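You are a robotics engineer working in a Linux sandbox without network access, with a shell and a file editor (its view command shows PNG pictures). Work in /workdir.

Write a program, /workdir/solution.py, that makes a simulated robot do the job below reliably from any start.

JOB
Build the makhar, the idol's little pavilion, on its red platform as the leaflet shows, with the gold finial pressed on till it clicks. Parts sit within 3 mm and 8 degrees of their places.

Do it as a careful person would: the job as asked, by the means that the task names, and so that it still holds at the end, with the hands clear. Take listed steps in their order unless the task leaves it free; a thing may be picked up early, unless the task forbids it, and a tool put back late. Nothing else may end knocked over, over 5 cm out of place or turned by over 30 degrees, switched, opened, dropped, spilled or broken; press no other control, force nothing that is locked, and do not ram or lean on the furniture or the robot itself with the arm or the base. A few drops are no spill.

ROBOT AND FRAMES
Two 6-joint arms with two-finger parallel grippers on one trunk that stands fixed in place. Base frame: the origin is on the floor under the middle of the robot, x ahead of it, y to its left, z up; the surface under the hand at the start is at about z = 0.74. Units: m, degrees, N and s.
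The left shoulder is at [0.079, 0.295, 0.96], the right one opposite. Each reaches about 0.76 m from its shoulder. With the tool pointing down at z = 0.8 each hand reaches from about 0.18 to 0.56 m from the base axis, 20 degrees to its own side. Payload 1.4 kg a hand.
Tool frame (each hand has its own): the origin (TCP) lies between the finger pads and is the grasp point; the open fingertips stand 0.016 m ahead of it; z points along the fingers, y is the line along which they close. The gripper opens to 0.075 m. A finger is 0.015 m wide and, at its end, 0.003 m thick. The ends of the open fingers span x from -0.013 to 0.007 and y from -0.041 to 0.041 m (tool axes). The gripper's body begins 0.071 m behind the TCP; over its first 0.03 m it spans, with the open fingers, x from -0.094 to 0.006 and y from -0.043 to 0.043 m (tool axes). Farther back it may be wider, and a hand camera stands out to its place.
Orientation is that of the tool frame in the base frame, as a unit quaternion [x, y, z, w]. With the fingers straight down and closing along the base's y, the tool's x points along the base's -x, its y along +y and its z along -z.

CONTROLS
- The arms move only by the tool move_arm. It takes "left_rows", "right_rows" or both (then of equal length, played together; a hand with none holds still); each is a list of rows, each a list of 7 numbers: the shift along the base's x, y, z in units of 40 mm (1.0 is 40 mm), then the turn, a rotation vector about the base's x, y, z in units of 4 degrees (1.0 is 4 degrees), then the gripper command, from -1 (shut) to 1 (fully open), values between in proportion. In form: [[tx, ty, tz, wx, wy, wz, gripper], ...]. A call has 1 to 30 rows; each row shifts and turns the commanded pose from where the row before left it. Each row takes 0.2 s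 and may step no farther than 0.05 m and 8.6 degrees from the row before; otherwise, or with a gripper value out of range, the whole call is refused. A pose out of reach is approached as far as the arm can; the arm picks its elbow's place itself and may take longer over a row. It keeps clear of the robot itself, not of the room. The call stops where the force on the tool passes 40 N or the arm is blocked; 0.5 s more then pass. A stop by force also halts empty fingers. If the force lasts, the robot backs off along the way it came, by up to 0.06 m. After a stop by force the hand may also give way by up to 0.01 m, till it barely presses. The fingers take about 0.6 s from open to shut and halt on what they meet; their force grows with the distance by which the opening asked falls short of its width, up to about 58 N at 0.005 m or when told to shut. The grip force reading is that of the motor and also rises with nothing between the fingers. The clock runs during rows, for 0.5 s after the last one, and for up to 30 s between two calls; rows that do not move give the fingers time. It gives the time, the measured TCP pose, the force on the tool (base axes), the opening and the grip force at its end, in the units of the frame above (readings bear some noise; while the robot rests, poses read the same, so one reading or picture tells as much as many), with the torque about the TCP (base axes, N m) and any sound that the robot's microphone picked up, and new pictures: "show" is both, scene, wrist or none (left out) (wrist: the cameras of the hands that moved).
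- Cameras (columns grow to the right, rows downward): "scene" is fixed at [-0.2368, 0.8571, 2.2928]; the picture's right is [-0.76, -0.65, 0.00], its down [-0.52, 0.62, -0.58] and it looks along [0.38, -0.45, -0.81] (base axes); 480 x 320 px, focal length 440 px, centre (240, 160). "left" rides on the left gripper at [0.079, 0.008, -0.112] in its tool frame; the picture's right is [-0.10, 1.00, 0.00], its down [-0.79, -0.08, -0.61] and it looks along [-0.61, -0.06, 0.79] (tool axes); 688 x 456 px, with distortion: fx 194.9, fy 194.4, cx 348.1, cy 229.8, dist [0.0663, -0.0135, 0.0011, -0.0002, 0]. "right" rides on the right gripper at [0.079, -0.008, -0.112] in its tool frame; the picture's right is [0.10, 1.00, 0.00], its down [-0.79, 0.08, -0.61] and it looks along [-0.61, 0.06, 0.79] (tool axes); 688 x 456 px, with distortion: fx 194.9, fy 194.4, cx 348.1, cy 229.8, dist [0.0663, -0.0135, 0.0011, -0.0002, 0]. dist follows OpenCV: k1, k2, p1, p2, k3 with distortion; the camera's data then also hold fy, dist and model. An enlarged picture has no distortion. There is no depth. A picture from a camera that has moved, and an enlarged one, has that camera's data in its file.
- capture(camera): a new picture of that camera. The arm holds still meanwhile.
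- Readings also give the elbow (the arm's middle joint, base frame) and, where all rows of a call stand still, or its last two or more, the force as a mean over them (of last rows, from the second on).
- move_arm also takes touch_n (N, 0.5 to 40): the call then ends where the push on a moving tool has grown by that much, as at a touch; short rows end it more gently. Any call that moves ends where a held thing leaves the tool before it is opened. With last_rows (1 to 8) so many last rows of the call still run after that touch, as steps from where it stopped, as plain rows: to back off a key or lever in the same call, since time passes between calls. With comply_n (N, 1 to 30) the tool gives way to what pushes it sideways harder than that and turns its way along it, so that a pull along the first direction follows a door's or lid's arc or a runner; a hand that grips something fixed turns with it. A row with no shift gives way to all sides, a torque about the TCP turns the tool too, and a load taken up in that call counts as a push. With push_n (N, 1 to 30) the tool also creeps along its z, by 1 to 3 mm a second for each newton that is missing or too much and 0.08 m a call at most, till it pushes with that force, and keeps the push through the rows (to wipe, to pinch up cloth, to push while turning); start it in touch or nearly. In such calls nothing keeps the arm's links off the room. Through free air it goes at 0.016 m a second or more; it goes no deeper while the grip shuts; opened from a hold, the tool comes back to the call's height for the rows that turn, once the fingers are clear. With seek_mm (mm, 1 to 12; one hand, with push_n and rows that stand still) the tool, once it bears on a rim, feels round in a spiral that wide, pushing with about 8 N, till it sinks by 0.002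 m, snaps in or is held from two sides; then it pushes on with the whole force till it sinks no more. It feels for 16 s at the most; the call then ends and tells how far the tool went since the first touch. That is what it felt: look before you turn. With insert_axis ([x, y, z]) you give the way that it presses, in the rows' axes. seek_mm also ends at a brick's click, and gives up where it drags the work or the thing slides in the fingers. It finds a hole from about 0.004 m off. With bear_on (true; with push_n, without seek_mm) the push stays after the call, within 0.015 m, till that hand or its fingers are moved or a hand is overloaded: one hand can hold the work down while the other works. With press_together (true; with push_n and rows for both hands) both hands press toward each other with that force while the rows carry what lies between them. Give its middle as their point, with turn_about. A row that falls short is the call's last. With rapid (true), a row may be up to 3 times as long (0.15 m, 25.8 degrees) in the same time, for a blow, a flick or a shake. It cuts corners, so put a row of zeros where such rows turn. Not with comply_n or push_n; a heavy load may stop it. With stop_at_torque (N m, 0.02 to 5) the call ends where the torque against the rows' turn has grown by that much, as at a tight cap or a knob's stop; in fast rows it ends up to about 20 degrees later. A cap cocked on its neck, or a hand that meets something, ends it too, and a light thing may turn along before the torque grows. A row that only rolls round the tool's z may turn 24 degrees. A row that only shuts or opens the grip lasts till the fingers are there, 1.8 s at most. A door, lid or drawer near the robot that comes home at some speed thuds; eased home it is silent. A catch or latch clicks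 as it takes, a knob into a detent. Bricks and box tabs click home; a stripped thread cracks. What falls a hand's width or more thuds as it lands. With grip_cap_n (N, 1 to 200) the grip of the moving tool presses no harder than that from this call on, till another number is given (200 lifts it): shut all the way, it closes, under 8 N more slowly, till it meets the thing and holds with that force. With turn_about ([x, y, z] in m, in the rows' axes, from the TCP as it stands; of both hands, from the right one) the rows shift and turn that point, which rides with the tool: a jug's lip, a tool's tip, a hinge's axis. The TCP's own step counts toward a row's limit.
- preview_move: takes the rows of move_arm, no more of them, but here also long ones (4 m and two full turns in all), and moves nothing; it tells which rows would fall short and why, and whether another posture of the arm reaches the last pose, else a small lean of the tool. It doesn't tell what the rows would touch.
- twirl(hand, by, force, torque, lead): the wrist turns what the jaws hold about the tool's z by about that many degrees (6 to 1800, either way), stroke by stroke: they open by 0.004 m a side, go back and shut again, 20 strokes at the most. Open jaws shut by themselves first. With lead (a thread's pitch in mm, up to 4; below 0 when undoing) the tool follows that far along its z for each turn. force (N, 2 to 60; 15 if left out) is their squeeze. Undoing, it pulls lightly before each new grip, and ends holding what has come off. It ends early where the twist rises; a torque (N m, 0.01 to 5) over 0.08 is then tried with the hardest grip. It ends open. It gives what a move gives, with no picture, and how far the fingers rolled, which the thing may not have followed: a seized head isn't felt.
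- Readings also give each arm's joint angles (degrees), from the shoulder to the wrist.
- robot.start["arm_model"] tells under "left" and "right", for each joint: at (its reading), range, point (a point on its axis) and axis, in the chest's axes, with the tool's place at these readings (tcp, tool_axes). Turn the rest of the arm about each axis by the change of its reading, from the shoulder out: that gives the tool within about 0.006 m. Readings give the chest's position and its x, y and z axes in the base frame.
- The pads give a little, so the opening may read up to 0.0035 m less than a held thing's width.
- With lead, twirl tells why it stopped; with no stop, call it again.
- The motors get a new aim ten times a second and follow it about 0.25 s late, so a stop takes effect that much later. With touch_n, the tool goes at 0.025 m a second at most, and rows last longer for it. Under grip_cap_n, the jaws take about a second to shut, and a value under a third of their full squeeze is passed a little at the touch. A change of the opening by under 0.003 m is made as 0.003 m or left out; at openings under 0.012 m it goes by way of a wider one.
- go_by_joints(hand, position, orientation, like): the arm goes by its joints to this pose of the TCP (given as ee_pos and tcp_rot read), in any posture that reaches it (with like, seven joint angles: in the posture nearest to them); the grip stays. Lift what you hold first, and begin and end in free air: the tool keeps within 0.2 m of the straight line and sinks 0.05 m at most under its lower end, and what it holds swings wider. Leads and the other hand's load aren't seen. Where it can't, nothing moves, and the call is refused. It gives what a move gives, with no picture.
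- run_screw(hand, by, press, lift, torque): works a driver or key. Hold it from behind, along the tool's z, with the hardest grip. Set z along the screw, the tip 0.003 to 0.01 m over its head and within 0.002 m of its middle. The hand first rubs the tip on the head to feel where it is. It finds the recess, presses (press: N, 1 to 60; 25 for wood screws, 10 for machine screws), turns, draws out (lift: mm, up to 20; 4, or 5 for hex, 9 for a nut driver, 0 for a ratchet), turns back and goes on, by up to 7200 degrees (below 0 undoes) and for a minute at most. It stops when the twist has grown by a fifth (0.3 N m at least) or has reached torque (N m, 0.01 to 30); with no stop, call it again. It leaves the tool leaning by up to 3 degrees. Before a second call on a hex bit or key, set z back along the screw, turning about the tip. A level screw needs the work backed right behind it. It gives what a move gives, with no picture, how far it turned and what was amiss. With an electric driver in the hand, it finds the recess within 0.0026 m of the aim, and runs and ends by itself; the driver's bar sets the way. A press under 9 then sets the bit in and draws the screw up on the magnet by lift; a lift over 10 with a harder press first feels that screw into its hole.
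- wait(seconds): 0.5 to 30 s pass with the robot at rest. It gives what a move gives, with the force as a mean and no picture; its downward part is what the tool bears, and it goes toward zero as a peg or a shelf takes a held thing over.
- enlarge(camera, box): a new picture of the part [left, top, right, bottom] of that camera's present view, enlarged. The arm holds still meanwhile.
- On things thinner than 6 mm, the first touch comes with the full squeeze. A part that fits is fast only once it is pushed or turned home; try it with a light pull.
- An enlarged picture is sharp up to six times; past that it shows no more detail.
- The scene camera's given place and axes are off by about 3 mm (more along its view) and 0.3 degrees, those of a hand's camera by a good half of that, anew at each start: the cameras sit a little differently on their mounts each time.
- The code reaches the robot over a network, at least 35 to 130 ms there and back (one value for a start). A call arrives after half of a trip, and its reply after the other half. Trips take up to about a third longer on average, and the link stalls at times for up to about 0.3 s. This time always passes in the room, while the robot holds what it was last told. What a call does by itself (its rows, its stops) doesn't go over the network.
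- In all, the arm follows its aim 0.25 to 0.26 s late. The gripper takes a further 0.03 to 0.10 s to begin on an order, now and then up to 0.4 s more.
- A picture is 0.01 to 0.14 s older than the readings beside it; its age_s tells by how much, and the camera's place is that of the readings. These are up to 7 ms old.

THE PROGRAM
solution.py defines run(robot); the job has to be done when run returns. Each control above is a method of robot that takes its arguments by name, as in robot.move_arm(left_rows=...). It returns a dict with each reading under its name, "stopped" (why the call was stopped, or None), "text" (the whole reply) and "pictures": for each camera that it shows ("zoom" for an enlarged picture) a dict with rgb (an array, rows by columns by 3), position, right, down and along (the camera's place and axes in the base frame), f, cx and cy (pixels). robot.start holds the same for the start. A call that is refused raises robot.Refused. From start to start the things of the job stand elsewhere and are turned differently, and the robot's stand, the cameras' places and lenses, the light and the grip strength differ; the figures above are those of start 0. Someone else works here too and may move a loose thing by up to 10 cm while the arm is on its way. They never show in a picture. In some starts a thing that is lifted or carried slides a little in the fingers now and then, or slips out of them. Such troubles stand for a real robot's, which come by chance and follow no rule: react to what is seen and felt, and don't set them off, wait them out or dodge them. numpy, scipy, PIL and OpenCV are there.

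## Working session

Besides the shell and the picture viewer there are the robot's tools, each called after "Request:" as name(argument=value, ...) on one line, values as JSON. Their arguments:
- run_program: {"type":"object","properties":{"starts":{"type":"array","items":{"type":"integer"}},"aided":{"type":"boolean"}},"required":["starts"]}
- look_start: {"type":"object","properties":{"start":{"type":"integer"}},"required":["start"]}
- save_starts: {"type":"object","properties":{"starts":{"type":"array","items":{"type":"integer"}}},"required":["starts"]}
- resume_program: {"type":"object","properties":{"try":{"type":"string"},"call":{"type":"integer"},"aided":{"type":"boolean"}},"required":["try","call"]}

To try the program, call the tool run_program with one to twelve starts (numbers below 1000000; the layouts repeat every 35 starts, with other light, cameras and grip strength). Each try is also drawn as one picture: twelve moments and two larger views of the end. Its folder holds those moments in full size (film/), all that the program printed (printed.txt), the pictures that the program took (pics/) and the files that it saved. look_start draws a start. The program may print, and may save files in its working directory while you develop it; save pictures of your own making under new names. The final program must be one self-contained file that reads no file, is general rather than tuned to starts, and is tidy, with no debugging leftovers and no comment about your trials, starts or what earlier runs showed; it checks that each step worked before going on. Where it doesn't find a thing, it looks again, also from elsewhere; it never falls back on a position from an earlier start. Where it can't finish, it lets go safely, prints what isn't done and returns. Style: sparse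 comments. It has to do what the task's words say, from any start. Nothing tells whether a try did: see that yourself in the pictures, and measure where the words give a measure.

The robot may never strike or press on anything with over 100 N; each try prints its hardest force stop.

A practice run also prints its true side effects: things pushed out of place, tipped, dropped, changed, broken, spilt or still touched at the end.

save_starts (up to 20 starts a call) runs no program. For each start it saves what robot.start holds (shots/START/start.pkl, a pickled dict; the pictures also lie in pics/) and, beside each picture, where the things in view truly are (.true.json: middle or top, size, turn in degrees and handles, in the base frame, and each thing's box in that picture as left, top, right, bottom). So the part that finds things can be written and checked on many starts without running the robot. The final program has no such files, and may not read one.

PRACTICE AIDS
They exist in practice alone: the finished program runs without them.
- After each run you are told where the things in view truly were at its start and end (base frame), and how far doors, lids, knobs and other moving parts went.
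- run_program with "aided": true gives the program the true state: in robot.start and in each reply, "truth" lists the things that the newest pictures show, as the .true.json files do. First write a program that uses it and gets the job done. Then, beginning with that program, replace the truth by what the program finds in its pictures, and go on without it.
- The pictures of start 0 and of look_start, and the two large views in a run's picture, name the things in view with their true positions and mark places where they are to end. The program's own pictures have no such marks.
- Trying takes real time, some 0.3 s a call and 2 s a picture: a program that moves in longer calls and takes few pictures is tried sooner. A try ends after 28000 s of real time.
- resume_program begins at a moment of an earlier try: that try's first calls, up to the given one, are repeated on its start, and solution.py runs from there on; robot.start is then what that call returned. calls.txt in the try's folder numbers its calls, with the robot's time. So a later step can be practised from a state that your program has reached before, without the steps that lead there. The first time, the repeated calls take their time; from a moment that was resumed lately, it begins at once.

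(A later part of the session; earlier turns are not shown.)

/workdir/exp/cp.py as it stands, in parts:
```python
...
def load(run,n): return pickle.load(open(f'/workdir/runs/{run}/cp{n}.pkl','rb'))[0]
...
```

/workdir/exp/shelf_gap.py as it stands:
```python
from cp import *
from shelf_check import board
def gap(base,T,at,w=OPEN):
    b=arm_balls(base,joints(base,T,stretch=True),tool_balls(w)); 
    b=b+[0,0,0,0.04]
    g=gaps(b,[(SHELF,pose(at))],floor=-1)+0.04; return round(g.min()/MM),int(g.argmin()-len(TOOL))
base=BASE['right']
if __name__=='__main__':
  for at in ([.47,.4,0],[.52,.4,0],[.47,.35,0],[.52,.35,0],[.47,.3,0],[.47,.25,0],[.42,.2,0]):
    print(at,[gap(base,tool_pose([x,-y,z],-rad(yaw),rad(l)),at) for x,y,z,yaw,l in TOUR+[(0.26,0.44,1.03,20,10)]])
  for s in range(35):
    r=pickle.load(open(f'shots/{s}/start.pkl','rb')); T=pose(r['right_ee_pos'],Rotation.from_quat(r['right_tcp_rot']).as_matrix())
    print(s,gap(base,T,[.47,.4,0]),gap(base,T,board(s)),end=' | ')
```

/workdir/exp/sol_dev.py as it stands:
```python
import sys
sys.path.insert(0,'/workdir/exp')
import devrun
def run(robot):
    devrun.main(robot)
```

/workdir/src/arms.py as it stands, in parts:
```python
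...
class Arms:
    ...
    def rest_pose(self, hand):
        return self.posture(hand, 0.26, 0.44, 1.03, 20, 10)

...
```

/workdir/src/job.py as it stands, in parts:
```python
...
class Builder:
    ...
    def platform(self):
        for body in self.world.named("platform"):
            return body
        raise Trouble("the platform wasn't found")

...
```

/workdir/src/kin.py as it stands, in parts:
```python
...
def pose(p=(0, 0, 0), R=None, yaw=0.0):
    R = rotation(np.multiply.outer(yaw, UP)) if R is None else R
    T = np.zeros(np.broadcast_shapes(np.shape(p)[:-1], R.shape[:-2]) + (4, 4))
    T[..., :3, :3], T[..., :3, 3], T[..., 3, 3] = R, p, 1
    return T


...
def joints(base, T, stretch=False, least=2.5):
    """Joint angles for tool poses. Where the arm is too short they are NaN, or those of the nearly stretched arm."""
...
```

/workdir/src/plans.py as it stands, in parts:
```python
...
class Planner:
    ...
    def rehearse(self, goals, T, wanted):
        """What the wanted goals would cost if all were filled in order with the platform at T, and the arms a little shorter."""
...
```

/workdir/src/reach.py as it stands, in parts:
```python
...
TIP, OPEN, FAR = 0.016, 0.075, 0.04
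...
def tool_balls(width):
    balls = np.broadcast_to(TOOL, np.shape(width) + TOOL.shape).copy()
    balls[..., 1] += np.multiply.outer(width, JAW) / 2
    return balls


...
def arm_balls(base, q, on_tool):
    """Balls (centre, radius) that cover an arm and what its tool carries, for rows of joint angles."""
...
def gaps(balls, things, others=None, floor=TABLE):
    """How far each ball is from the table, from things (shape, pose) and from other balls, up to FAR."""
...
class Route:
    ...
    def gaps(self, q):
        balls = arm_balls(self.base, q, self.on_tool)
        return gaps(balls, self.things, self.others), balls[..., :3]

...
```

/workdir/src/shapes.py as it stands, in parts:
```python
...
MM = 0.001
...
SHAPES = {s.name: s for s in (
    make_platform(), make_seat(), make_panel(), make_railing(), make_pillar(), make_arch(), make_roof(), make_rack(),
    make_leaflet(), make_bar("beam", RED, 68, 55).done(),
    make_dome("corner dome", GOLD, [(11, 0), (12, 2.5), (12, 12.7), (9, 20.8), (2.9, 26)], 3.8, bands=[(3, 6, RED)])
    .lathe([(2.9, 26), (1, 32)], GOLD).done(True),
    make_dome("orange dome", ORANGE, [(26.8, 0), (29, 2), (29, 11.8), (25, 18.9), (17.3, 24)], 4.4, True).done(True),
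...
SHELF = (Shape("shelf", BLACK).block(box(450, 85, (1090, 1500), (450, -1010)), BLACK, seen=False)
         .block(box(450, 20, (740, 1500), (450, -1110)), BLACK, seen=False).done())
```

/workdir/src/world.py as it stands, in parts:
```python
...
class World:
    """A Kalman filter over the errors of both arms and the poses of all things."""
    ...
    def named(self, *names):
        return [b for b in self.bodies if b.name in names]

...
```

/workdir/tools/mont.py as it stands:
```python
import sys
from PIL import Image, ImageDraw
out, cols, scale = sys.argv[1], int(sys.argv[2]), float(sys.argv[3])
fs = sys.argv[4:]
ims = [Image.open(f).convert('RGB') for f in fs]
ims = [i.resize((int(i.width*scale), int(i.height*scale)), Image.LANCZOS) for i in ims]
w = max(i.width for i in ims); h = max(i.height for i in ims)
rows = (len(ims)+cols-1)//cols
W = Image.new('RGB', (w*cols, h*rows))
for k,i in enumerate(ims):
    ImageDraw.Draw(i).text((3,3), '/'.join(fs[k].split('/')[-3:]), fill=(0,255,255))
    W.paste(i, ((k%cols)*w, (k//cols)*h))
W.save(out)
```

```bash
cd /workdir; diff -r keep/src046 src -x __pycache__; cat > exp/shelf_contact.py <<'E'
from shelf_gap import *
for p,r in (([0.393,-0.4592,1.0062],[0.367,0.926,-0.051,0.075]),([0.4019,-0.4466,0.8968],[0.132,0.987,0.088,-0.023])):
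    T=pose(p,Rotation.from_quat(r).as_matrix()); b=arm_balls(base,joints(base,T,stretch=True),tool_balls(OPEN))
    print(gap(base,T,[0,.396,0]),(gaps(b,[(SHELF,pose([0,.396,0]))],floor=0)[-10:]/MM).round(), b[-10:-6].round(3))
E
PYTHONPATH=exp:src:$PYTHONPATH python exp/shelf_contact.py; grep -l "leant\|something outside" runs/*/out.txt; grep -h "leant\|something outside" runs/*/out.txt | cut -c1-260 | head -30
```

```text
diff -r -x __pycache__ keep/src046/arms.py src/arms.py
205c205,206
<     def rest_pose(self, hand):
---
>     def posture(self, hand, x, y, z, yaw, lean):
>         """A tool pose of the left hand, mirrored for the right one and swung inwards till the arm is clear of the shelf."""
207c208,213
<         return tool_pose([0.26, side * 0.44, 1.03], side * rad(20), rad(10))
---
>         T = tool_pose([x, side * y, z] - hand.root, side * rad(yaw), rad(lean))
>         tools = pose(hand.root, yaw=rad(np.arange(0, 60, 2))) @ T
>         return tools[np.argmax(gaps(self.balls(hand, tools), [self.world.shelf], floor=0).min(1) > 0.03)]
> 
>     def rest_pose(self, hand):
>         return self.posture(hand, 0.26, 0.44, 1.03, 20, 10)
diff -r -x __pycache__ keep/src046/eyes.py src/eyes.py
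3c3
< # tool position, heading and lean of the left hand; the right hand's are mirrored
---
> # tool position, heading and lean
50,53d49
<     def tour(self, hand):
<         side = np.sign(hand.base[1])
<         return [tool_pose([x, side * y, z], side * rad(yaw), rad(lean)) for x, y, z, yaw, lean in TOUR]
< 
295c291
<         for k in range(len(TOUR)):
---
>         for k, stop in enumerate(TOUR):
299c295
<                 self.visit(hand, self.tour(hand)[k])
---
>                 self.visit(hand, self.arms.posture(hand, *stop))
diff -r -x __pycache__ keep/src046/shapes.py src/shapes.py
292a293,295
> # the room's side wall and its shelf, with y counted from the middle of the board
> SHELF = (Shape("shelf", BLACK).block(box(450, 85, (1090, 1500), (450, -1010)), BLACK, seen=False)
>          .block(box(450, 20, (740, 1500), (450, -1110)), BLACK, seen=False).done())
diff -r -x __pycache__ keep/src046/world.py src/world.py
164a165,169
>     @property
>     def shelf(self):
>         """The board shows where in the room the robot stands. Until it is seen, the shelf counts as close beside the arm."""
>         return SHELF, pose(max([b.T[1, 3] for b in self.named("board") if not b.doubtful], default=0.4) * Y)
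> 
166c171
<         return [(b.shape, b.T) for b in self.bodies if b not in without] + [(TRUNK, np.eye(4))]
---
>         return [(b.shape, b.T) for b in self.bodies if b not in without] + [(TRUNK, np.eye(4)), self.shelf]
(-15, -31) [12. -7.  7. 22. 40. 40. 40. 40. 40. 40.] [[ 0.439 -0.479  1.183  0.038]
 [ 0.472 -0.494  1.189  0.042]
 [ 0.447 -0.482  1.222  0.04 ]
 [ 0.397 -0.459  1.251  0.048]]
(-22, 2) [  6.  -1. -22. -10.  15.  37.  40.  40.  40.  40.] [[ 0.479 -0.503  1.054  0.038]
 [ 0.512 -0.519  1.051  0.042]
 [ 0.496 -0.511  1.09   0.04 ]
 [ 0.455 -0.491  1.131  0.048]]
runs/018_start3/out.txt
runs/018_start8/out.txt
runs/021_start55/out.txt
runs/021_start9/out.txt
955 TEXT stopped in row 4 (left hand): the arm was blocked (hand on something outside); the commanded pose is now the measured one ["left joints allow a turn about the tool's z of: [110.0, -120.0]", 'stops so far: 1', 'stopped in row 4 (left hand): the arm was
955 TROUBLE stopped in row 4 (left hand): the arm was blocked (hand on something outside); the commanded pose is now the measured one
980 TEXT stopped in row 4 (left hand): the arm was blocked (hand on something outside); the commanded pose is now the measured one ["left joints allow a turn about the tool's z of: [110.0, -120.0]", 'stops so far: 2', 'stopped in row 4 (left hand): the arm was
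980 TROUBLE stopped in row 4 (left hand): the arm was blocked (hand on something outside); the commanded pose is now the measured one
996 TEXT stopped in row 4 (left hand): the arm was blocked (hand on something outside); the commanded pose is now the measured one ["left joints allow a turn about the tool's z of: [110.0, -120.0]", 'stops so far: 3', 'stopped in row 4 (left hand): the arm was
996 TROUBLE stopped in row 4 (left hand): the arm was blocked (hand on something outside); the commanded pose is now the measured one
1012 TEXT stopped in row 4 (left hand): the arm was blocked (hand on something outside); the commanded pose is now the measured one ["left joints allow a turn about the tool's z of: [110.0, -120.0]", 'stops so far: 4', 'stopped in row 4 (left hand): the arm wa
1012 TROUBLE stopped in row 4 (left hand): the arm was blocked (hand on something outside); the commanded pose is now the measured one
1028 TEXT stopped in row 4 (left hand): the arm was blocked (hand on something outside); the commanded pose is now the measured one ["left joints allow a turn about the tool's z of: [110.0, -120.0]", 'stops so far: 5', 'stopped in row 4 (left hand): the arm wa
1028 TROUBLE stopped in row 4 (left hand): the arm was blocked (hand on something outside); the commanded pose is now the measured one
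1044 TEXT stopped in row 4 (left hand): the arm was blocked (hand on something outside); the commanded pose is now the measured one ["left joints allow a turn about the tool's z of: [110.0, -120.0]", 'stops so far: 6', 'stopped in row 4 (left hand): the arm wa
1044 TROUBLE stopped in row 4 (left hand): the arm was blocked (hand on something outside); the commanded pose is now the measured one
1060 TEXT stopped in row 4 (left hand): the arm was blocked (hand on something outside); the commanded pose is now the measured one ["left joints allow a turn about the tool's z of: [110.0, -120.0]", 'stops so far: 7', 'stopped in row 4 (left hand): the arm wa
1060 TROUBLE stopped in row 4 (left hand): the arm was blocked (hand on something outside); the commanded pose is now the measured one
767 TEXT None ['left hand out of reach, approached as far as the arm can: row 3 (row 3: joint 4 at its end (1 is at the shoulder); short by 0.003 m and 2.0 degrees)', "left joints allow a turn about the tool's z of: [180.0, -50.0]", 'the left forearm leant on 
780 TEXT None ['left hand out of reach, approached as far as the arm can: row 1 (row 1: joint 4 at its end (1 is at the shoulder); short by 0.005 m and 6.0 degrees)', "left joints allow a turn about the tool's z of: [180.0, -50.0]", 'the left forearm leant on 
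781 TEXT None ['left hand out of reach, approached as far as the arm can: row 1 (row 1: joint 4 at its end (1 is at the shoulder); short by 0.009 m and 6.0 degrees)', "left joints allow a turn about the tool's z of: [180.0, -50.0]", 'the left forearm leant on 
783 TEXT None ['left hand out of reach, approached as far as the arm can: row 1 (row 1: joint 4 at its end (1 is at the shoulder); short by 0.007 m and 7.0 degrees)', "left joints allow a turn about the tool's z of: [180.0, -60.0]", 'the left forearm leant on 
785 TEXT None ['left hand out of reach, approached as far as the arm can: row 1 (row 1: joint 4 at its end (1 is at the shoulder); short by 0.005 m and 6.0 degrees)', "left joints allow a turn about the tool's z of: [180.0, -60.0]", 'the left forearm leant on 
786 TEXT None ['left hand out of reach, approached as far as the arm can: row 1 (row 1: joint 4 at its end (1 is at the shoulder); short by 0.005 m and 6.0 degrees)', "left joints allow a turn about the tool's z of: [180.0, -60.0]", 'the left forearm leant on 
787 TEXT None ['left hand out of reach, approached as far as the arm can: row 1 (row 1: joint 4 at its end (1 is at the shoulder); short by 0.005 m and 6.0 degrees)', "left joints allow a turn about the tool's z of: [180.0, -60.0]", 'the left forearm leant on 
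788 TEXT None ['left hand out of reach, approached as far as the arm can: row 1 (row 1: joint 4 at its end (1 is at the shoulder); short by 0.005 m and 6.0 degrees)', "left joints allow a turn about the tool's z of: [180.0, -60.0]", 'the left forearm leant on 
789 TEXT None ['left hand out of reach, approached as far as the arm can: row 1 (row 1: joint 4 at its end (1 is at the shoulder); short by 0.012 m and 6.0 degrees)', "left joints allow a turn about the tool's z of: [180.0, -60.0]", 'the left forearm leant on 
791 TEXT None ['left hand out of reach, approached as far as the arm can: row 1 (row 1: joint 4 at its end (1 is at the shoulder); short by 0.007 m and 6.0 degrees)', "left joints allow a turn about the tool's z of: [180.0, -60.0]", 'the left forearm leant on 
793 TEXT None ['left hand out of reach, approached as far as the arm can: row 1 (row 1: joint 4 at its end (1 is at the shoulder); short by 0.006 m and 6.0 degrees)', "left joints allow a turn about the tool's z of: [180.0, -60.0]", 'the left forearm leant on 
794 TEXT None ['left hand out of reach, approached as far as the arm can: row 1 (row 1: joint 4 at its end (1 is at the shoulder); short by 0.006 m and 6.0 degrees)', "left joints allow a turn about the tool's z of: [180.0, -60.0]", 'the left forearm leant on 
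795 TEXT None ['left hand out of reach, approached as far as the arm can: row 1 (row 1: joint 4 at its end (1 is at the shoulder); short by 0.006 m and 6.0 degrees)', "left joints allow a turn about the tool's z of: [180.0, -60.0]", 'the left forearm leant on 
796 TEXT None ['left hand out of reach, approached as far as the arm can: row 1 (row 1: joint 4 at its end (1 is at the shoulder); short by 0.007 m and 6.0 degrees)', "left joints allow a turn about the tool's z of: [180.0, -60.0]", 'the left forearm leant on 
797 TEXT None ['left hand out of reach, approached as far as the arm can: row 1 (row 1: joint 4 at its end (1 is at the shoulder); short by 0.011 m and 6.0 degrees)', "left joints allow a turn about the tool's z of: [180.0, -60.0]", 'the left forearm leant on 
799 TEXT None ['left hand out of reach, approached as far as the arm can: row 1 (row 1: joint 4 at its end (1 is at the shoulder); short by 0.007 m and 6.0 degrees)', "left joints allow a turn about the tool's z of: [180.0, -60.0]", 'the left forearm leant on 
```

```bash
cd /workdir && cat > exp/shelf_plans.py <<'E'
from cp import *
import re,world as Wm
real=Wm.World.shelf
for run in sys.argv[1:]:
    cps=sorted(int(re.findall(r'cp(\d+)',f)[0]) for f in glob.glob(f'/workdir/runs/{run}/cp*.pkl'))
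    B=load(run,cps[1]); W=B.world
    for b in W.bodies: b.shape=SHAPES[b.name]
    out=[]
    for on in (0,1):
        Wm.World.shelf=real if on else property(lambda s:(SHELF,pose(-Y)))
        c=B.planner.rehearse(B.goals,B.platform.T,[g for g in B.goals if g.name in ('railing','back panel','pillar','beam','arch')])
        out.append(c)
    print(run,int(run.split('start')[1])%35,'board y %.3f'%W.named('board')[0].T[1,3],'rest',B.arms.rest_pose(W.hands['right'])[:3,3],[(g.name[:4],round(float(out[0][g]),1),round(float(out[1][g]),1)) for g in out[0] if abs(out[0][g]-out[1][g])>0.05 or out[1][g]>6.5],flush=True)
E
for d in runs/0{21,22,23,27,30,38}_start*; do s=${d##*start}; l=$((s%35)); case $l in 8|16|20|24|27|0|3|9|11|13|22|12) ls $d/cp*.pkl >/dev/null 2>&1 && echo -n "${d#runs/}($l) ";; esac; done
```

```text
021_start0(0) 021_start46(11) 021_start51(16) 021_start55(20) 021_start8(8) 021_start9(9) 022_start11(11) 022_start16(16) 022_start22(22) 022_start3(3) 022_start9(9) 023_start13(13) 023_start24(24) 023_start27(27) 027_start47(12) 027_start59(24) 027_start62(27) 027_start90(20) 030_start48(13) 030_start57(22) 038_start143(3) 038_start148(8) 038_start152(12) 038_start153(13) 
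```

```bash
cd /workdir && export PYTHONPATH=exp:src:$PYTHONPATH OPENBLAS_NUM_THREADS=1; (timeout 560 python exp/shelf_plans.py 027_start90 021_start55 022_start16 038_start148 027_start59 > /tmp/p1.txt 2>&1 &) ; timeout 560 python exp/shelf_plans.py 027_start62 022_start9 030_start57 038_start152 038_start143 > /tmp/p2.txt 2>&1; sleep 5; cat /tmp/p1.txt /tmp/p2.txt
```

```text
027_start90 20 board y 0.399 rest [ 0.273 -0.418  1.03 ] []
021_start55 20 board y 0.398 rest [ 0.273 -0.418  1.03 ] [('arch', 1.4, 1.6)]
022_start16 16 board y 0.397 rest [ 0.273 -0.419  1.03 ] []
038_start148 8 board y 0.402 rest [ 0.278 -0.413  1.03 ] []
027_start59 24 board y 0.398 rest [ 0.278 -0.412  1.03 ] []
027_start62 27 board y 0.396 rest [ 0.278 -0.413  1.03 ] []
022_start9 9 board y 0.343 rest [ 0.26 -0.44  1.03] []
030_start57 22 board y 0.350 rest [ 0.26 -0.44  1.03] []
038_start152 12 board y 0.297 rest [ 0.26 -0.44  1.03] []
038_start143 3 board y 0.344 rest [ 0.26 -0.44  1.03] []
```

```bash
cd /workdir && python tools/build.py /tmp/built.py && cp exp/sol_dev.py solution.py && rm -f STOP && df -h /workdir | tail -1
```

```text
2547 lines
/dev/vda        252G   24G   58G  30% /
```

Request:
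run_program(starts=[335,370,324,331,323,339,342,349])

```text
start 335: the program ran to its end; ended at 1145 s after 1175 calls; force stops 0; side effects: none; picture: runs/054_start335/film.png
truly, at the start (base frame, m): red platform middle [0.558, 0.109, 0.759], turned -95.0 degrees; yellow seat middle [0.403, 0.29, 0.761], turned -90.0 degrees; green back panel middle [0.512, -0.283, 0.812], turned -1.0 degrees; green railing middle [0.469, -0.072, 0.779], turned -91.0 degrees; green railing middle [0.468, -0.172, 0.779], turned -91.0 degrees; cream pillar middle [0.639, -0.294, 0.859], turned -91.0 degrees; cream pillar middle [0.64, -0.214, 0.859], turned -91.0 degrees; cream pillar middle [0.64, -0.134, 0.859], turned -91.0 degrees; cream pillar middle [0.641, -0.054, 0.859], turned -91.0 degrees; red beam middle [0.364, -0.121, 0.766], turned -91.0 degrees; orange arch middle [0.523, -0.128, 0.783], turned -91.0 degrees; red beam middle [0.418, -0.122, 0.766], turned -91.0 degrees; orange arch middle [0.727, -0.208, 0.766], turned -78.0 degrees; red roof middle [0.593, 0.365, 0.794], turned -90.0 degrees; yellow corner dome middle [0.38, 0.583, 0.756], turned -61.0 degrees; yellow corner dome middle [0.386, 0.514, 0.768], turned 129.0 degrees
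truly, at the end (base frame, m): red platform middle [0.527, 0.09, 0.759], turned -93.0 degrees; yellow seat middle [0.531, 0.09, 0.777], turned -93.0 degrees; green back panel middle [0.581, 0.087, 0.816], turned 87.0 degrees; green railing middle [0.53, 0.168, 0.783], turned -3.0 degrees; green railing middle [0.523, 0.012, 0.783], turned -3.0 degrees; cream pillar middle [0.578, 0.009, 0.857], turned -63.0 degrees; cream pillar middle [0.468, 0.015, 0.857], turned -64.0 degrees; cream pillar middle [0.476, 0.171, 0.857], turned -61.0 degrees; cream pillar middle [0.586, 0.165, 0.857], turned -78.0 degrees; red beam middle [0.531, 0.168, 0.924], turned -3.0 degrees; orange arch middle [0.582, 0.087, 0.915], turned 87.0 degrees; red beam middle [0.523, 0.012, 0.924], turned -3.0 degrees; orange arch middle [0.472, 0.093, 0.915], turned -93.0 degrees; red roof middle [0.527, 0.091, 0.984], turned -93.0 degrees; yellow corner dome middle [0.586, 0.165, 0.964], turned -119.0 degrees; yellow corner dome middle [0.468, 0.015, 0.964], turned -137.0 degrees
Finished: every part is in its place and the finial clicked.

start 370: the program ran to its end; ended at 268 s after 301 calls; force stops 0; side effects: none; picture: runs/054_start370/film.png
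truly, at the start (base frame, m): red platform middle [0.558, 0.109, 0.759], turned -95.0 degrees; yellow seat middle [0.403, 0.29, 0.761], turned -90.0 degrees; green back panel middle [0.512, -0.283, 0.812], turned -1.0 degrees; green railing middle [0.469, -0.072, 0.779], turned -91.0 degrees; green railing middle [0.468, -0.172, 0.779], turned -91.0 degrees; cream pillar middle [0.639, -0.294, 0.859], turned -91.0 degrees; cream pillar middle [0.64, -0.214, 0.859], turned -91.0 degrees; cream pillar middle [0.64, -0.134, 0.859], turned -91.0 degrees; cream pillar middle [0.641, -0.054, 0.859], turned -91.0 degrees; red beam middle [0.364, -0.121, 0.766], turned -91.0 degrees; orange arch middle [0.523, -0.128, 0.783], turned -91.0 degrees; red beam middle [0.418, -0.122, 0.766], turned -91.0 degrees; orange arch middle [0.727, -0.208, 0.766], turned -78.0 degrees; red roof middle [0.593, 0.365, 0.794], turned -90.0 degrees; yellow corner dome middle [0.38, 0.583, 0.756], turned -61.0 degrees; yellow corner dome middle [0.386, 0.514, 0.768], turned 129.0 degrees
truly, at the end (base frame, m): red platform middle [0.601, 0.122, 0.759], turned -95.0 degrees; yellow seat middle [0.606, 0.121, 0.777], turned -5.0 degrees; green back panel middle [0.512, -0.283, 0.812], turned -1.0 degrees; green railing middle [0.609, 0.199, 0.783], turned -5.0 degrees; green railing middle [0.594, 0.044, 0.783], turned -5.0 degrees; cream pillar middle [0.639, -0.294, 0.859], turned -91.0 degrees; cream pillar middle [0.64, -0.214, 0.859], turned -91.0 degrees; cream pillar middle [0.64, -0.134, 0.859], turned -91.0 degrees; cream pillar middle [0.641, -0.054, 0.859], turned -91.0 degrees; red beam middle [0.364, -0.121, 0.766], turned -91.0 degrees; orange arch middle [0.523, -0.128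, 0.783], turned -91.0 degrees; red beam middle [0.418, -0.122, 0.766], turned -91.0 degrees; orange arch middle [0.727, -0.208, 0.766], turned -78.0 degrees; red roof middle [0.593, 0.365, 0.794], turned -90.0 degrees; yellow corner dome middle [0.38, 0.583, 0.756], turned -61.0 degrees; yellow corner dome middle [0.386, 0.514, 0.768], turned 129.0 degrees
Not finished: the back panel couldn't be put in place. Not in place: ['back panel', 'pillar', 'pillar', 'pillar', 'pillar', 'beam', 'beam', 'arch', 'arch', 'roof', 'corner dome', 'corner dome', 'corner dome', 'corner dome', 'orange dome', 'green dome', 'finial']

start 324: the program ran to its end; ended at 1162 s after 1185 calls; force stops 0; side effects: none; picture: runs/054_start324/film.png
truly, at the start (base frame, m): red platform middle [0.482, 0.07, 0.759], turned 15.0 degrees; yellow seat middle [0.355, 0.246, 0.76], turned 57.0 degrees; green back panel middle [0.533, -0.335, 0.812], turned 0.0 degrees; green railing middle [0.488, -0.125, 0.779], turned -90.0 degrees; green railing middle [0.488, -0.225, 0.779], turned -90.0 degrees; cream pillar middle [0.66, -0.345, 0.859], turned -90.0 degrees; cream pillar middle [0.66, -0.265, 0.859], turned -90.0 degrees; cream pillar middle [0.66, -0.185, 0.859], turned -90.0 degrees; cream pillar middle [0.66, -0.105, 0.859], turned -90.0 degrees; red beam middle [0.384, -0.175, 0.766], turned -90.0 degrees; orange arch middle [0.422, -0.288, 0.765], turned 4.0 degrees; red beam middle [0.438, -0.175, 0.766], turned -90.0 degrees; orange arch middle [0.599, -0.18, 0.783], turned -90.0 degrees; red roof middle [0.593, 0.315, 0.794], turned -90.0 degrees; yellow corner dome middle [0.576, 0.45, 0.768], turned 160.0 degrees; yellow corner dome middle [0.394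, 0.472, 0.768], turned 67.0 degrees
truly, at the end (base frame, m): red platform middle [0.482, 0.069, 0.759], turned 15.0 degrees; yellow seat middle [0.481, 0.074, 0.777], turned 15.0 degrees; green back panel middle [0.468, 0.122, 0.816], turned 15.0 degrees; green railing middle [0.557, 0.089, 0.783], turned -75.0 degrees; green railing middle [0.407, 0.049, 0.783], turned 105.0 degrees; cream pillar middle [0.421, -0.004, 0.857], turned -75.0 degrees; cream pillar middle [0.572, 0.037, 0.857], turned -60.0 degrees; cream pillar middle [0.392, 0.102, 0.857], turned -60.0 degrees; cream pillar middle [0.543, 0.143, 0.857], turned -13.0 degrees; red beam middle [0.558, 0.09, 0.924], turned -75.0 degrees; orange arch middle [0.496, 0.016, 0.915], turned -165.0 degrees; red beam middle [0.407, 0.05, 0.924], turned -75.0 degrees; orange arch middle [0.467, 0.122, 0.915], turned -165.0 degrees; red roof middle [0.482, 0.069, 0.984], turned -165.0 degrees; yellow corner dome middle [0.572, 0.037, 0.964], turned 125.0 degrees; yellow corner dome middle [0.42, -0.004, 0.964], turned 161.0 degrees
Finished: every part is in its place and the finial clicked.

start 331: the program ran to its end; ended at 913 s after 1009 calls; force stops 0; side effects: none; picture: runs/054_start331/film.png
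truly, at the start (base frame, m): red platform middle [0.465, 0.125, 0.759], turned -14.0 degrees; yellow seat middle [0.393, 0.296, 0.761], turned 80.0 degrees; green back panel middle [0.533, -0.285, 0.812], turned 0.0 degrees; green railing middle [0.488, -0.075, 0.779], turned -90.0 degrees; green railing middle [0.488, -0.175, 0.779], turned -90.0 degrees; cream pillar middle [0.66, -0.295, 0.859], turned -90.0 degrees; cream pillar middle [0.66, -0.215, 0.859], turned -90.0 degrees; cream pillar middle [0.66, -0.135, 0.859], turned -90.0 degrees; cream pillar middle [0.66, -0.055, 0.859], turned -90.0 degrees; red beam middle [0.384, -0.125, 0.766], turned -90.0 degrees; orange arch middle [0.543, -0.13, 0.783], turned -90.0 degrees; red beam middle [0.438, -0.125, 0.766], turned -90.0 degrees; orange arch middle [0.599, -0.13, 0.783], turned -90.0 degrees; red roof middle [0.593, 0.365, 0.794], turned -90.0 degrees; yellow corner dome middle [0.432, 0.608, 0.756], turned 18.0 degrees; yellow corner dome middle [0.569, 0.598, 0.756], turned 158.0 degrees
truly, at the end (base frame, m): red platform middle [0.463, 0.123, 0.759], turned -15.0 degrees; yellow seat middle [0.465, 0.128, 0.777], turned 75.0 degrees; green back panel middle [0.477, 0.177, 0.816], turned 165.0 degrees; green railing middle [0.539, 0.104, 0.783], turned -105.0 degrees; green railing middle [0.388, 0.143, 0.783], turned -105.0 degrees; cream pillar middle [0.553, 0.157, 0.857], turned -29.0 degrees; cream pillar middle [0.402, 0.196, 0.857], turned -45.0 degrees; cream pillar middle [0.525, 0.05, 0.857], turned -69.0 degrees; cream pillar middle [0.374, 0.09, 0.857], turned -75.0 degrees; red beam middle [0.539, 0.104, 0.924], turned -105.0 degrees; orange arch middle [0.477, 0.177, 0.915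], turned -15.0 degrees; red beam middle [0.388, 0.143, 0.924], turned -105.0 degrees; orange arch middle [0.45, 0.07, 0.915], turned 165.0 degrees; red roof middle [0.462, 0.123, 0.984], turned 165.0 degrees; yellow corner dome middle [0.374, 0.09, 0.964], turned -34.0 degrees; yellow corner dome middle [0.553, 0.157, 0.964], turned 115.0 degrees
Finished: every part is in its place and the finial clicked.

start 323: the program ran to its end; ended at 1068 s after 1028 calls; force stops 0; side effects: none; picture: runs/054_start323/film.png
truly, at the start (base frame, m): red platform middle [0.551, 0.115, 0.759], turned -86.0 degrees; yellow seat middle [0.328, 0.291, 0.761], turned -136.0 degrees; green back panel middle [0.483, -0.285, 0.812], turned 0.0 degrees; green railing middle [0.438, -0.075, 0.779], turned -90.0 degrees; green railing middle [0.438, -0.175, 0.779], turned -90.0 degrees; cream pillar middle [0.61, -0.295, 0.859], turned -90.0 degrees; cream pillar middle [0.61, -0.215, 0.859], turned -90.0 degrees; cream pillar middle [0.61, -0.135, 0.859], turned -90.0 degrees; cream pillar middle [0.61, -0.055, 0.859], turned -90.0 degrees; red beam middle [0.334, -0.125, 0.766], turned -90.0 degrees; orange arch middle [0.493, -0.13, 0.783], turned -90.0 degrees; red beam middle [0.388, -0.125, 0.766], turned -90.0 degrees; orange arch middle [0.549, -0.13, 0.783], turned -90.0 degrees; red roof middle [0.544, 0.425, 0.794], turned -93.0 degrees; yellow corner dome middle [0.402, 0.592, 0.75], turned 20.0 degrees; yellow corner dome middle [0.522, 0.572, 0.756], turned -5.0 degrees
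truly, at the end (base frame, m): red platform middle [0.519, 0.097, 0.759], turned -85.0 degrees; yellow seat middle [0.524, 0.098, 0.777], turned -175.0 degrees; green back panel middle [0.574, 0.103, 0.816], turned 95.0 degrees; green railing middle [0.512, 0.175, 0.783], turned 5.0 degrees; green railing middle [0.526, 0.02, 0.783], turned 5.0 degrees; cream pillar middle [0.581, 0.024, 0.857], turned -55.0 degrees; cream pillar middle [0.472, 0.014, 0.857], turned -70.0 degrees; cream pillar middle [0.457, 0.17, 0.857], turned -55.0 degrees; cream pillar middle [0.567, 0.179, 0.857], turned -69.0 degrees; red beam middle [0.512, 0.175, 0.924], turned 5.0 degrees; orange arch middle [0.464, 0.092, 0.915], turned -85.0 degrees; red beam middle [0.527, 0.019, 0.924], turned 5.0 degrees; orange arch middle [0.574, 0.101, 0.915], turned -85.0 degrees; red roof middle [0.52, 0.098, 0.984], turned -85.0 degrees; yellow corner dome middle [0.458, 0.17, 0.964], turned -175.0 degrees; yellow corner dome middle [0.568, 0.179, 0.964], turned -77.0 degrees
Finished: every part is in its place and the finial clicked.

start 339: the program ran to its end; ended at 927 s after 1031 calls; force stops 0; side effects: none; picture: runs/054_start339/film.png
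truly, at the start (base frame, m): red platform middle [0.481, 0.126, 0.759], turned -92.0 degrees; yellow seat middle [0.353, 0.29, 0.761], turned -90.0 degrees; green back panel middle [0.483, -0.285, 0.812], turned 0.0 degrees; green railing middle [0.438, -0.075, 0.779], turned -90.0 degrees; green railing middle [0.438, -0.175, 0.779], turned -90.0 degrees; cream pillar middle [0.61, -0.295, 0.859], turned -90.0 degrees; cream pillar middle [0.61, -0.215, 0.859], turned -90.0 degrees; cream pillar middle [0.61, -0.135, 0.859], turned -90.0 degrees; cream pillar middle [0.61, -0.055, 0.859], turned -90.0 degrees; red beam middle [0.334, -0.125, 0.766], turned -90.0 degrees; orange arch middle [0.493, -0.13, 0.783], turned -90.0 degrees; red beam middle [0.388, -0.125, 0.766], turned -90.0 degrees; orange arch middle [0.549, -0.13, 0.783], turned -90.0 degrees; red roof middle [0.543, 0.365, 0.794], turned -90.0 degrees; yellow corner dome middle [0.414, 0.455, 0.768], turned 120.0 degrees; yellow corner dome middle [0.349, 0.573, 0.756], turned -168.0 degrees
truly, at the end (base frame, m): red platform middle [0.481, 0.125, 0.759], turned -92.0 degrees; yellow seat middle [0.486, 0.125, 0.777], turned -92.0 degrees; green back panel middle [0.536, 0.124, 0.816], turned 88.0 degrees; green railing middle [0.484, 0.203, 0.783], turned -2.0 degrees; green railing middle [0.478, 0.047, 0.783], turned -2.0 degrees; cream pillar middle [0.533, 0.045, 0.857], turned -62.0 degrees; cream pillar middle [0.423, 0.049, 0.857], turned -63.0 degrees; cream pillar middle [0.429, 0.205, 0.857], turned -46.0 degrees; cream pillar middle [0.539, 0.201, 0.857], turned -76.0 degrees; red beam middle [0.484, 0.203, 0.924], turned -2.0 degrees; orange arch middle [0.537, 0.123, 0.915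], turned -92.0 degrees; red beam middle [0.478, 0.048, 0.924], turned 178.0 degrees; orange arch middle [0.426, 0.128, 0.915], turned -92.0 degrees; red roof middle [0.481, 0.125, 0.984], turned -92.0 degrees; yellow corner dome middle [0.539, 0.201, 0.964], turned 82.0 degrees; yellow corner dome middle [0.533, 0.045, 0.964], turned -176.0 degrees
Not finished: the beam no longer sits right. Not in place: ['beam']

start 342: the program ran to its end; ended at 1134 s after 1155 calls; force stops 0; side effects: none; picture: runs/054_start342/film.png
truly, at the start (base frame, m): red platform middle [0.497, 0.109, 0.759], turned -86.0 degrees; yellow seat middle [0.353, 0.29, 0.761], turned -90.0 degrees; green back panel middle [0.483, -0.285, 0.812], turned 0.0 degrees; green railing middle [0.438, -0.075, 0.779], turned -90.0 degrees; green railing middle [0.438, -0.175, 0.779], turned -90.0 degrees; cream pillar middle [0.61, -0.295, 0.859], turned -90.0 degrees; cream pillar middle [0.61, -0.215, 0.859], turned -90.0 degrees; cream pillar middle [0.61, -0.135, 0.859], turned -90.0 degrees; cream pillar middle [0.61, -0.055, 0.859], turned -90.0 degrees; red beam middle [0.334, -0.125, 0.766], turned -90.0 degrees; orange arch middle [0.493, -0.13, 0.783], turned -90.0 degrees; red beam middle [0.388, -0.125, 0.766], turned -90.0 degrees; orange arch middle [0.549, -0.13, 0.783], turned -90.0 degrees; red roof middle [0.543, 0.365, 0.794], turned -90.0 degrees; yellow corner dome middle [0.511, 0.608, 0.756], turned -179.0 degrees; yellow corner dome middle [0.418, 0.454, 0.768], turned 24.0 degrees
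truly, at the end (base frame, m): red platform middle [0.497, 0.109, 0.759], turned -86.0 degrees; yellow seat middle [0.502, 0.109, 0.777], turned -176.0 degrees; green back panel middle [0.552, 0.112, 0.816], turned 94.0 degrees; green railing middle [0.492, 0.186, 0.783], turned 4.0 degrees; green railing middle [0.503, 0.031, 0.783], turned 4.0 degrees; cream pillar middle [0.558, 0.035, 0.857], turned -56.0 degrees; cream pillar middle [0.448, 0.027, 0.857], turned -46.0 degrees; cream pillar middle [0.437, 0.183, 0.857], turned -51.0 degrees; cream pillar middle [0.547, 0.19, 0.857], turned -71.0 degrees; red beam middle [0.492, 0.186, 0.924], turned 4.0 degrees; orange arch middle [0.553, 0.113, 0.915], turned -86.0 degrees; red beam middle [0.502, 0.03, 0.924], turned 4.0 degrees; orange arch middle [0.443, 0.105, 0.915], turned -86.0 degrees; red roof middle [0.497, 0.109, 0.984], turned -86.0 degrees; yellow corner dome middle [0.558, 0.035, 0.964], turned 156.0 degrees; yellow corner dome middle [0.448, 0.027, 0.964], turned -49.0 degrees
Finished: every part is in its place and the finial clicked.

start 349: the program ran to its end; ended at 1182 s after 1167 calls; force stops 0; side effects: none; picture: runs/054_start349/film.png
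truly, at the start (base frame, m): red platform middle [0.532, -0.094, 0.759], turned -95.0 degrees; yellow seat middle [0.353, 0.09, 0.761], turned -90.0 degrees; green back panel middle [0.483, -0.485, 0.812], turned 0.0 degrees; green railing middle [0.438, -0.275, 0.779], turned -90.0 degrees; green railing middle [0.438, -0.375, 0.779], turned -90.0 degrees; cream pillar middle [0.61, -0.495, 0.859], turned -90.0 degrees; cream pillar middle [0.61, -0.415, 0.859], turned -90.0 degrees; cream pillar middle [0.61, -0.335, 0.859], turned -90.0 degrees; cream pillar middle [0.61, -0.255, 0.859], turned -90.0 degrees; red beam middle [0.334, -0.325, 0.766], turned -90.0 degrees; orange arch middle [0.493, -0.33, 0.783], turned -90.0 degrees; red beam middle [0.388, -0.325, 0.766], turned -90.0 degrees; orange arch middle [0.549, -0.33, 0.783], turned -90.0 degrees; red roof middle [0.543, 0.165, 0.794], turned -90.0 degrees; yellow corner dome middle [0.49, 0.363, 0.756], turned -2.0 degrees; yellow corner dome middle [0.534, 0.359, 0.756], turned 103.0 degrees
truly, at the end (base frame, m): red platform middle [0.529, -0.096, 0.759], turned -92.0 degrees; yellow seat middle [0.535, -0.096, 0.777], turned 177.0 degrees; green back panel middle [0.584, -0.099, 0.816], turned 87.0 degrees; green railing middle [0.526, -0.174, 0.783], turned 177.0 degrees; green railing middle [0.533, -0.017, 0.783], turned -3.0 degrees; cream pillar middle [0.478, -0.015, 0.857], turned -33.0 degrees; cream pillar middle [0.581, -0.176, 0.857], turned -63.0 degrees; cream pillar middle [0.588, -0.02, 0.857], turned -78.0 degrees; cream pillar middle [0.471, -0.171, 0.857], turned -33.0 degrees; red beam middle [0.533, -0.018, 0.924], turned -3.0 degrees; orange arch middle [0.585, -0.098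, 0.915], turned -93.0 degrees; red beam middle [0.526, -0.174, 0.924], turned -3.0 degrees; orange arch middle [0.475, -0.094, 0.915], turned -93.0 degrees; red roof middle [0.529, -0.095, 0.984], turned -93.0 degrees; yellow corner dome middle [0.478, -0.016, 0.964], turned -120.0 degrees; yellow corner dome middle [0.471, -0.171, 0.964], turned 131.0 degrees
Finished: every part is in its place and the finial clicked.
```

```bash
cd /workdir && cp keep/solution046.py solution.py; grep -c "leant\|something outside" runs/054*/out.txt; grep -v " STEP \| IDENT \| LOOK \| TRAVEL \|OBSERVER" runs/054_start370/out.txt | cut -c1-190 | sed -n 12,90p
```

```text
runs/054_start323/out.txt:0
runs/054_start324/out.txt:0
runs/054_start331/out.txt:0
runs/054_start335/out.txt:0
runs/054_start339/out.txt:0
runs/054_start342/out.txt:0
runs/054_start349/out.txt:0
runs/054_start370/out.txt:0
119 TOUR left 4 []
141 CHECKPOINT room real 119 cpu 16 sim 68
141 REHEARSE [('bac', 20.0), ('arc', 6.4), ('arc', 5.7), ('cor', 3.4)] [-0.03 -0.02  0.  ]
143 PICK platform left table [0.56 0.11 0.79] lean 22 grasp [-0.    0.32 45.01] [-0.    0.38 -0.92]
149 TROUBLE the platform isn't where it was
150 REHEARSE [('bac', 20.0), ('arc', 6.4), ('arc', 5.7), ('cor', 2.0), ('cor', 4.8)] None
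150 CHECKPOINT seat real 152 cpu 32 sim 91
150 PLAN seat [0.5]
150 PICK seat left rest [0.4  0.3  0.77] lean 30 grasp [-6.04  0.   20.06] [ 0.5   0.   -0.87]
157 WIDTH 51.2 for 52.0
160 HELD [0.88 0.1 ] width 51.2
160 INSERT seat left [0.   0.01 0.03] lean 30 [-19.41  58.1   64.35  28.32   7.27 -12.8 ]
180 HOVER [ 1.37  0.15  5.45  0.09 -0.27  0.15] sd [0.38 0.36 0.52]
184 BEAR left 1.5 [-0.85  0.8   2.11 -0.09  0.17  0.01] [1.4, -0.4, 0.8] w 51.2
187 BEAR left 2 [-1.12  0.51 -2.54 -0.06  0.34 -0.03] [-3.7, 0.8, 1.1] w 51.2
187 ENTRY [-1.24  0.49 -5.73 -0.06  0.34 -0.03]
188 SEATED [-0.58 -0.67 -0.47 -0.07  0.17  0.11]
196 PLACED seat [0.4  0.16] [-0.3   0.19 -0.18  0.04  0.15  0.03] 0
196 CHECKPOINT railing real 223 cpu 33 sim 142
196 PLAN railing [0.2, 0.3]
196 PICK railing left rest [ 0.47 -0.06  0.8 ] lean 38 grasp [-6.64  0.   45.73] [ 0.61 -0.   -0.79]
206 WIDTH 4.9 for 6.0
209 HELD [1.06 0.2 ] width 4.9
209 INSERT railing left [-0.08  0.    0.02] lean 38 [-11.03  46.44  86.01  10.1    3.87  -4.98]
227 HOVER [ 0.29 -0.07  4.33 -0.01 -0.05 -0.01] sd [0.2  0.22 0.15]
231 BEAR left 1.5 [-0.85  0.42 -0.91  0.09  0.43 -0.03] [-0.3, -0.3, 0.5] w 4.9
234 BEAR left 2 [-1.07 -0.36 -1.33 -0.03  0.34 -0.06] [-5.8, 0.0, 0.1] w 4.9
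235 ENTRY [ 0.06  0.67 -5.95  0.15  0.08  0.11]
236 SEATED [ 0.64 -0.13 -0.29 -0.11 -0.03  0.07]
244 PLACED railing [0.54 0.55] [-0.32  0.43 -0.01 -0.09  0.54  0.1 ] 0
244 CHECKPOINT railing real 290 cpu 34 sim 193
244 PLAN railing [0.3]
244 PICK railing left rest [ 0.47 -0.16  0.8 ] lean 53 grasp [-7.38  0.   43.88] [ 0.79 -0.   -0.61]
254 WIDTH 4.9 for 6.0
257 HELD [2.24 0.17] width 4.9
257 INSERT railing left [0.08 0.   0.02] lean 52 [-30.22  49.58  89.73  -8.89  19.81 -16.25]
278 HOVER [-0.07 -0.58  4.1  -0.07 -0.02 -0.04] sd [0.4  0.4  0.38]
282 BEAR left 1.5 [-1.08  0.08 -1.67 -0.09  0.26  0.05] [-1.9, 0.9, 0.2] w 4.9
285 BEAR left 2 [ 1.31 -0.29  0.8  -0.31 -0.24 -0.06] [-2.2, 0.6, 0.9] w 4.9
288 BEAR left 2.5 [-1.25  0.23 -1.38 -0.12  0.11 -0.09] [-0.7, -0.2, 1.1] w 4.9
289 ENTRY [ 0.5   0.54 -4.97 -0.05  0.12  0.15]
290 SEATED [-0.26  0.33 -0.91 -0.03  0.28 -0.  ]
297 PLACED railing [0.5  0.04] [-0.42  0.06 -0.26  0.04 -0.01 -0.02] 0
297 CHECKPOINT back panel real 366 cpu 35 sim 253
297 PLAN back panel [inf]
297 TROUBLE no back panel can be brought to its place
297 PLAN back panel [inf]
297 TROUBLE no back panel can be brought to its place
297 PLAN back panel [inf]
297 TROUBLE no back panel can be brought to its place
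297 PLAN back panel [inf]
297 TROUBLE no back panel can be brought to its place
297 PLAN back panel [inf]
297 TROUBLE no back panel can be brought to its place
297 PLAN back panel [inf]
297 TROUBLE no back panel can be brought to its place
297 PLAN back panel [inf]
297 TROUBLE no back panel can be brought to its place
297 PLAN back panel [inf]
297 TROUBLE no back panel can be brought to its place
297 PLAN back panel [inf]
297 TROUBLE no back panel can be brought to its place
297 PLAN back panel [inf]
297 TROUBLE no back panel can be brought to its place
297 PLAN back panel [inf]
297 TROUBLE no back panel can be brought to its place
297 PLAN back panel [inf]
297 TROUBLE no back panel can be brought to its place
297 GAVE UP
301 END placed 3 real 378 cpu 39 sim 267 mem 156
```

```bash
cd /workdir && grep "LOOK.*platform" runs/054_start370/out.txt | cut -c1-150 | awk '{ if ($0 ~ /MISS/ || NR<3) print }' | head; grep "IDENT.*platform n" runs/054_start370/out.txt | cut -c1-120; echo; grep "FINAL\|LOOK.* beam" runs/054_start339/out.txt | tail -14 | cut -c1-330
```

```text
37 LOOK right platform share 0.98 n 300 q 0.85 s 4 [ 13.98 -25.69 -24.46  -1.25   2.61  -3.42]  #27
55 LOOK left platform share 0.88 n 300 q 0.92 s 1 [-0.19 -0.75 -0.45 -0.1   0.17  0.17]  #46
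146 LOOK left platform share 0.93 n 300 q 0.15 s 14 [ 2.82 -4.4   3.69 -0.23 -0.56  0.05] MISS #101
4 IDENT left [0.56 0.1  0.75] platform n 300 q 0.85 s 1 tilt 1 {'platform': 0.85} #1

544 LOOK right beam share 0.70 n 72 q 0.97 s 0 [-0.12 -0.03  0.01 -0.11  0.06 -0.05]  #243
547 LOOK left beam share 0.88 n 98 q 0.97 s 2 [-0.67 -0.33  0.36  0.36 -0.03  0.05]  #246
553 LOOK right beam share 0.68 n 71 q 0.96 s 0 [ 0.36  0.04 -0.18 -0.02 -0.01 -0.  ]  #248
556 LOOK left beam share 0.88 n 96 q 0.99 s 19 [ 0.76 -0.04  1.39  0.33 -0.13  0.22] 0.4 #251
565 LOOK right beam share 0.86 n 107 q 0.91 s 0 [-0.86  0.37 -0.35 -0.1   0.3  -0.45]  #252
566 LOOK left beam share 0.88 n 131 q 0.95 s 1 [ 0.7  -0.54 -0.81  0.01  0.08  0.01]  #253
1005 LOOK right beam share 0.82 n 91 q 0.88 s 3 [-0.54 -0.79  0.19 -0.2  -0.13 -0.09]  #432
1012 FINAL [('pillar', 0, array([1.01, 0.26])), ('beam', 0, array([0.61, 0.34])), ('arch', 0, array([0.24, 0.4 ])), ('corner dome', 0, array([0.47, 0.51])), ('corner dome', 0, array([1.19, 0.62]))]
1018 FINAL [('beam', 0, array([0.61, 0.34]))]
1022 LOOK left beam share 0.79 n 59 q 0.08 s 14 [-0.11 -1.4   3.16 -0.18 -0.35 -0.05] MISS #446
1022 FINAL [('beam', 1, array([0.61, 0.34]))]
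1022 LOOK left beam share 0.79 n 59 q 0.08 s 14 [-0.11 -1.4   3.16 -0.18 -0.35 -0.05] MISS #448
1022 FINAL [('beam', 2, array([0.61, 0.34]))]
1026 FINAL [('beam', 2, array([0.61, 0.34]))]
```

```bash
cd /workdir && awk '$1>=143 && $1<=152' runs/054_start370/out.txt | grep -v " STEP " | cut -c1-200; grep "LOOK.*platform" runs/054_start370/out.txt | sed -n 3,12p | cut -c1-150; python tools/mont.py /tmp/a.png 3 0.7 runs/054_start370/k/101.jpg runs/054_start339/k/446.jpg runs/054_start339/k/445.jpg
```

```text
143 TRAVEL right 2 [ 0.27 -0.42  1.03] [ 0.35 -1.79 -0.8  -0.04  0.05  0.24] care 1
143 PICK platform left table [0.56 0.11 0.79] lean 22 grasp [-0.    0.32 45.01] [-0.    0.38 -0.92]
145 TRAVEL left 2 [0.55 0.11 0.82] [-0.8   1.99  2.12  0.35  0.14  0.41] care 1
146 LOOK left platform share 0.93 n 300 q 0.15 s 14 [ 2.82 -4.4   3.69 -0.23 -0.56  0.05] MISS #101
149 TROUBLE the platform isn't where it was
150 LOOK left platform share 0.98 n 300 q 0.90 s 50 [40.77 13.76 -0.21  0.13  0.29 -0.55] 12 #102
150 REHEARSE [('bac', 20.0), ('arc', 6.4), ('arc', 5.7), ('cor', 2.0), ('cor', 4.8)] None
150 CHECKPOINT seat real 152 cpu 32 sim 91
150 PLAN seat [0.5]
150 PICK seat left rest [0.4  0.3  0.77] lean 30 grasp [-6.04  0.   20.06] [ 0.5   0.   -0.87]
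152 TRAVEL left 2 [0.4  0.32 0.81] [-0.23 -0.64  1.41  0.2   0.28 -0.1 ] care 1
79 LOOK right platform share 0.78 n 300 q 0.86 s 4 [ 3.6  -0.96  8.1   0.27 -0.84  0.03]  #65
92 LOOK left platform share 0.97 n 300 q 0.92 s 1 [-0.42 -0.12  0.32  0.08 -0.18  0.01]  #75
99 LOOK right platform share 0.98 n 300 q 0.83 s 1 [-1.73  1.7  -0.62  0.14  0.23  0.03]  #79
108 LOOK left platform share 0.78 n 300 q 0.94 s 2 [-0.09  2.15  0.02  0.21 -0.17  0.02]  #85
115 LOOK right platform share 0.31 n 203 q 0.89 s 1 [-1.59 -1.44  0.29 -0.03  0.02 -0.04]  #89
120 LOOK left platform share 0.33 n 237 q 0.85 s 47 [ 3.08 -3.43 -2.84 -1.25 -0.55  0.47] 12 #92
146 LOOK left platform share 0.93 n 300 q 0.15 s 14 [ 2.82 -4.4   3.69 -0.23 -0.56  0.05] MISS #101
150 LOOK left platform share 0.98 n 300 q 0.90 s 50 [40.77 13.76 -0.21  0.13  0.29 -0.55] 12 #102
163 LOOK right platform share 0.95 n 300 q 0.81 s 2 [ 2.93  0.61  1.51  0.09 -0.06  0.04]  #106
166 LOOK left platform share 0.73 n 300 q 0.86 s 8 [ 0.47  3.44 -0.54  0.13 -0.03  0.25]  #107
```

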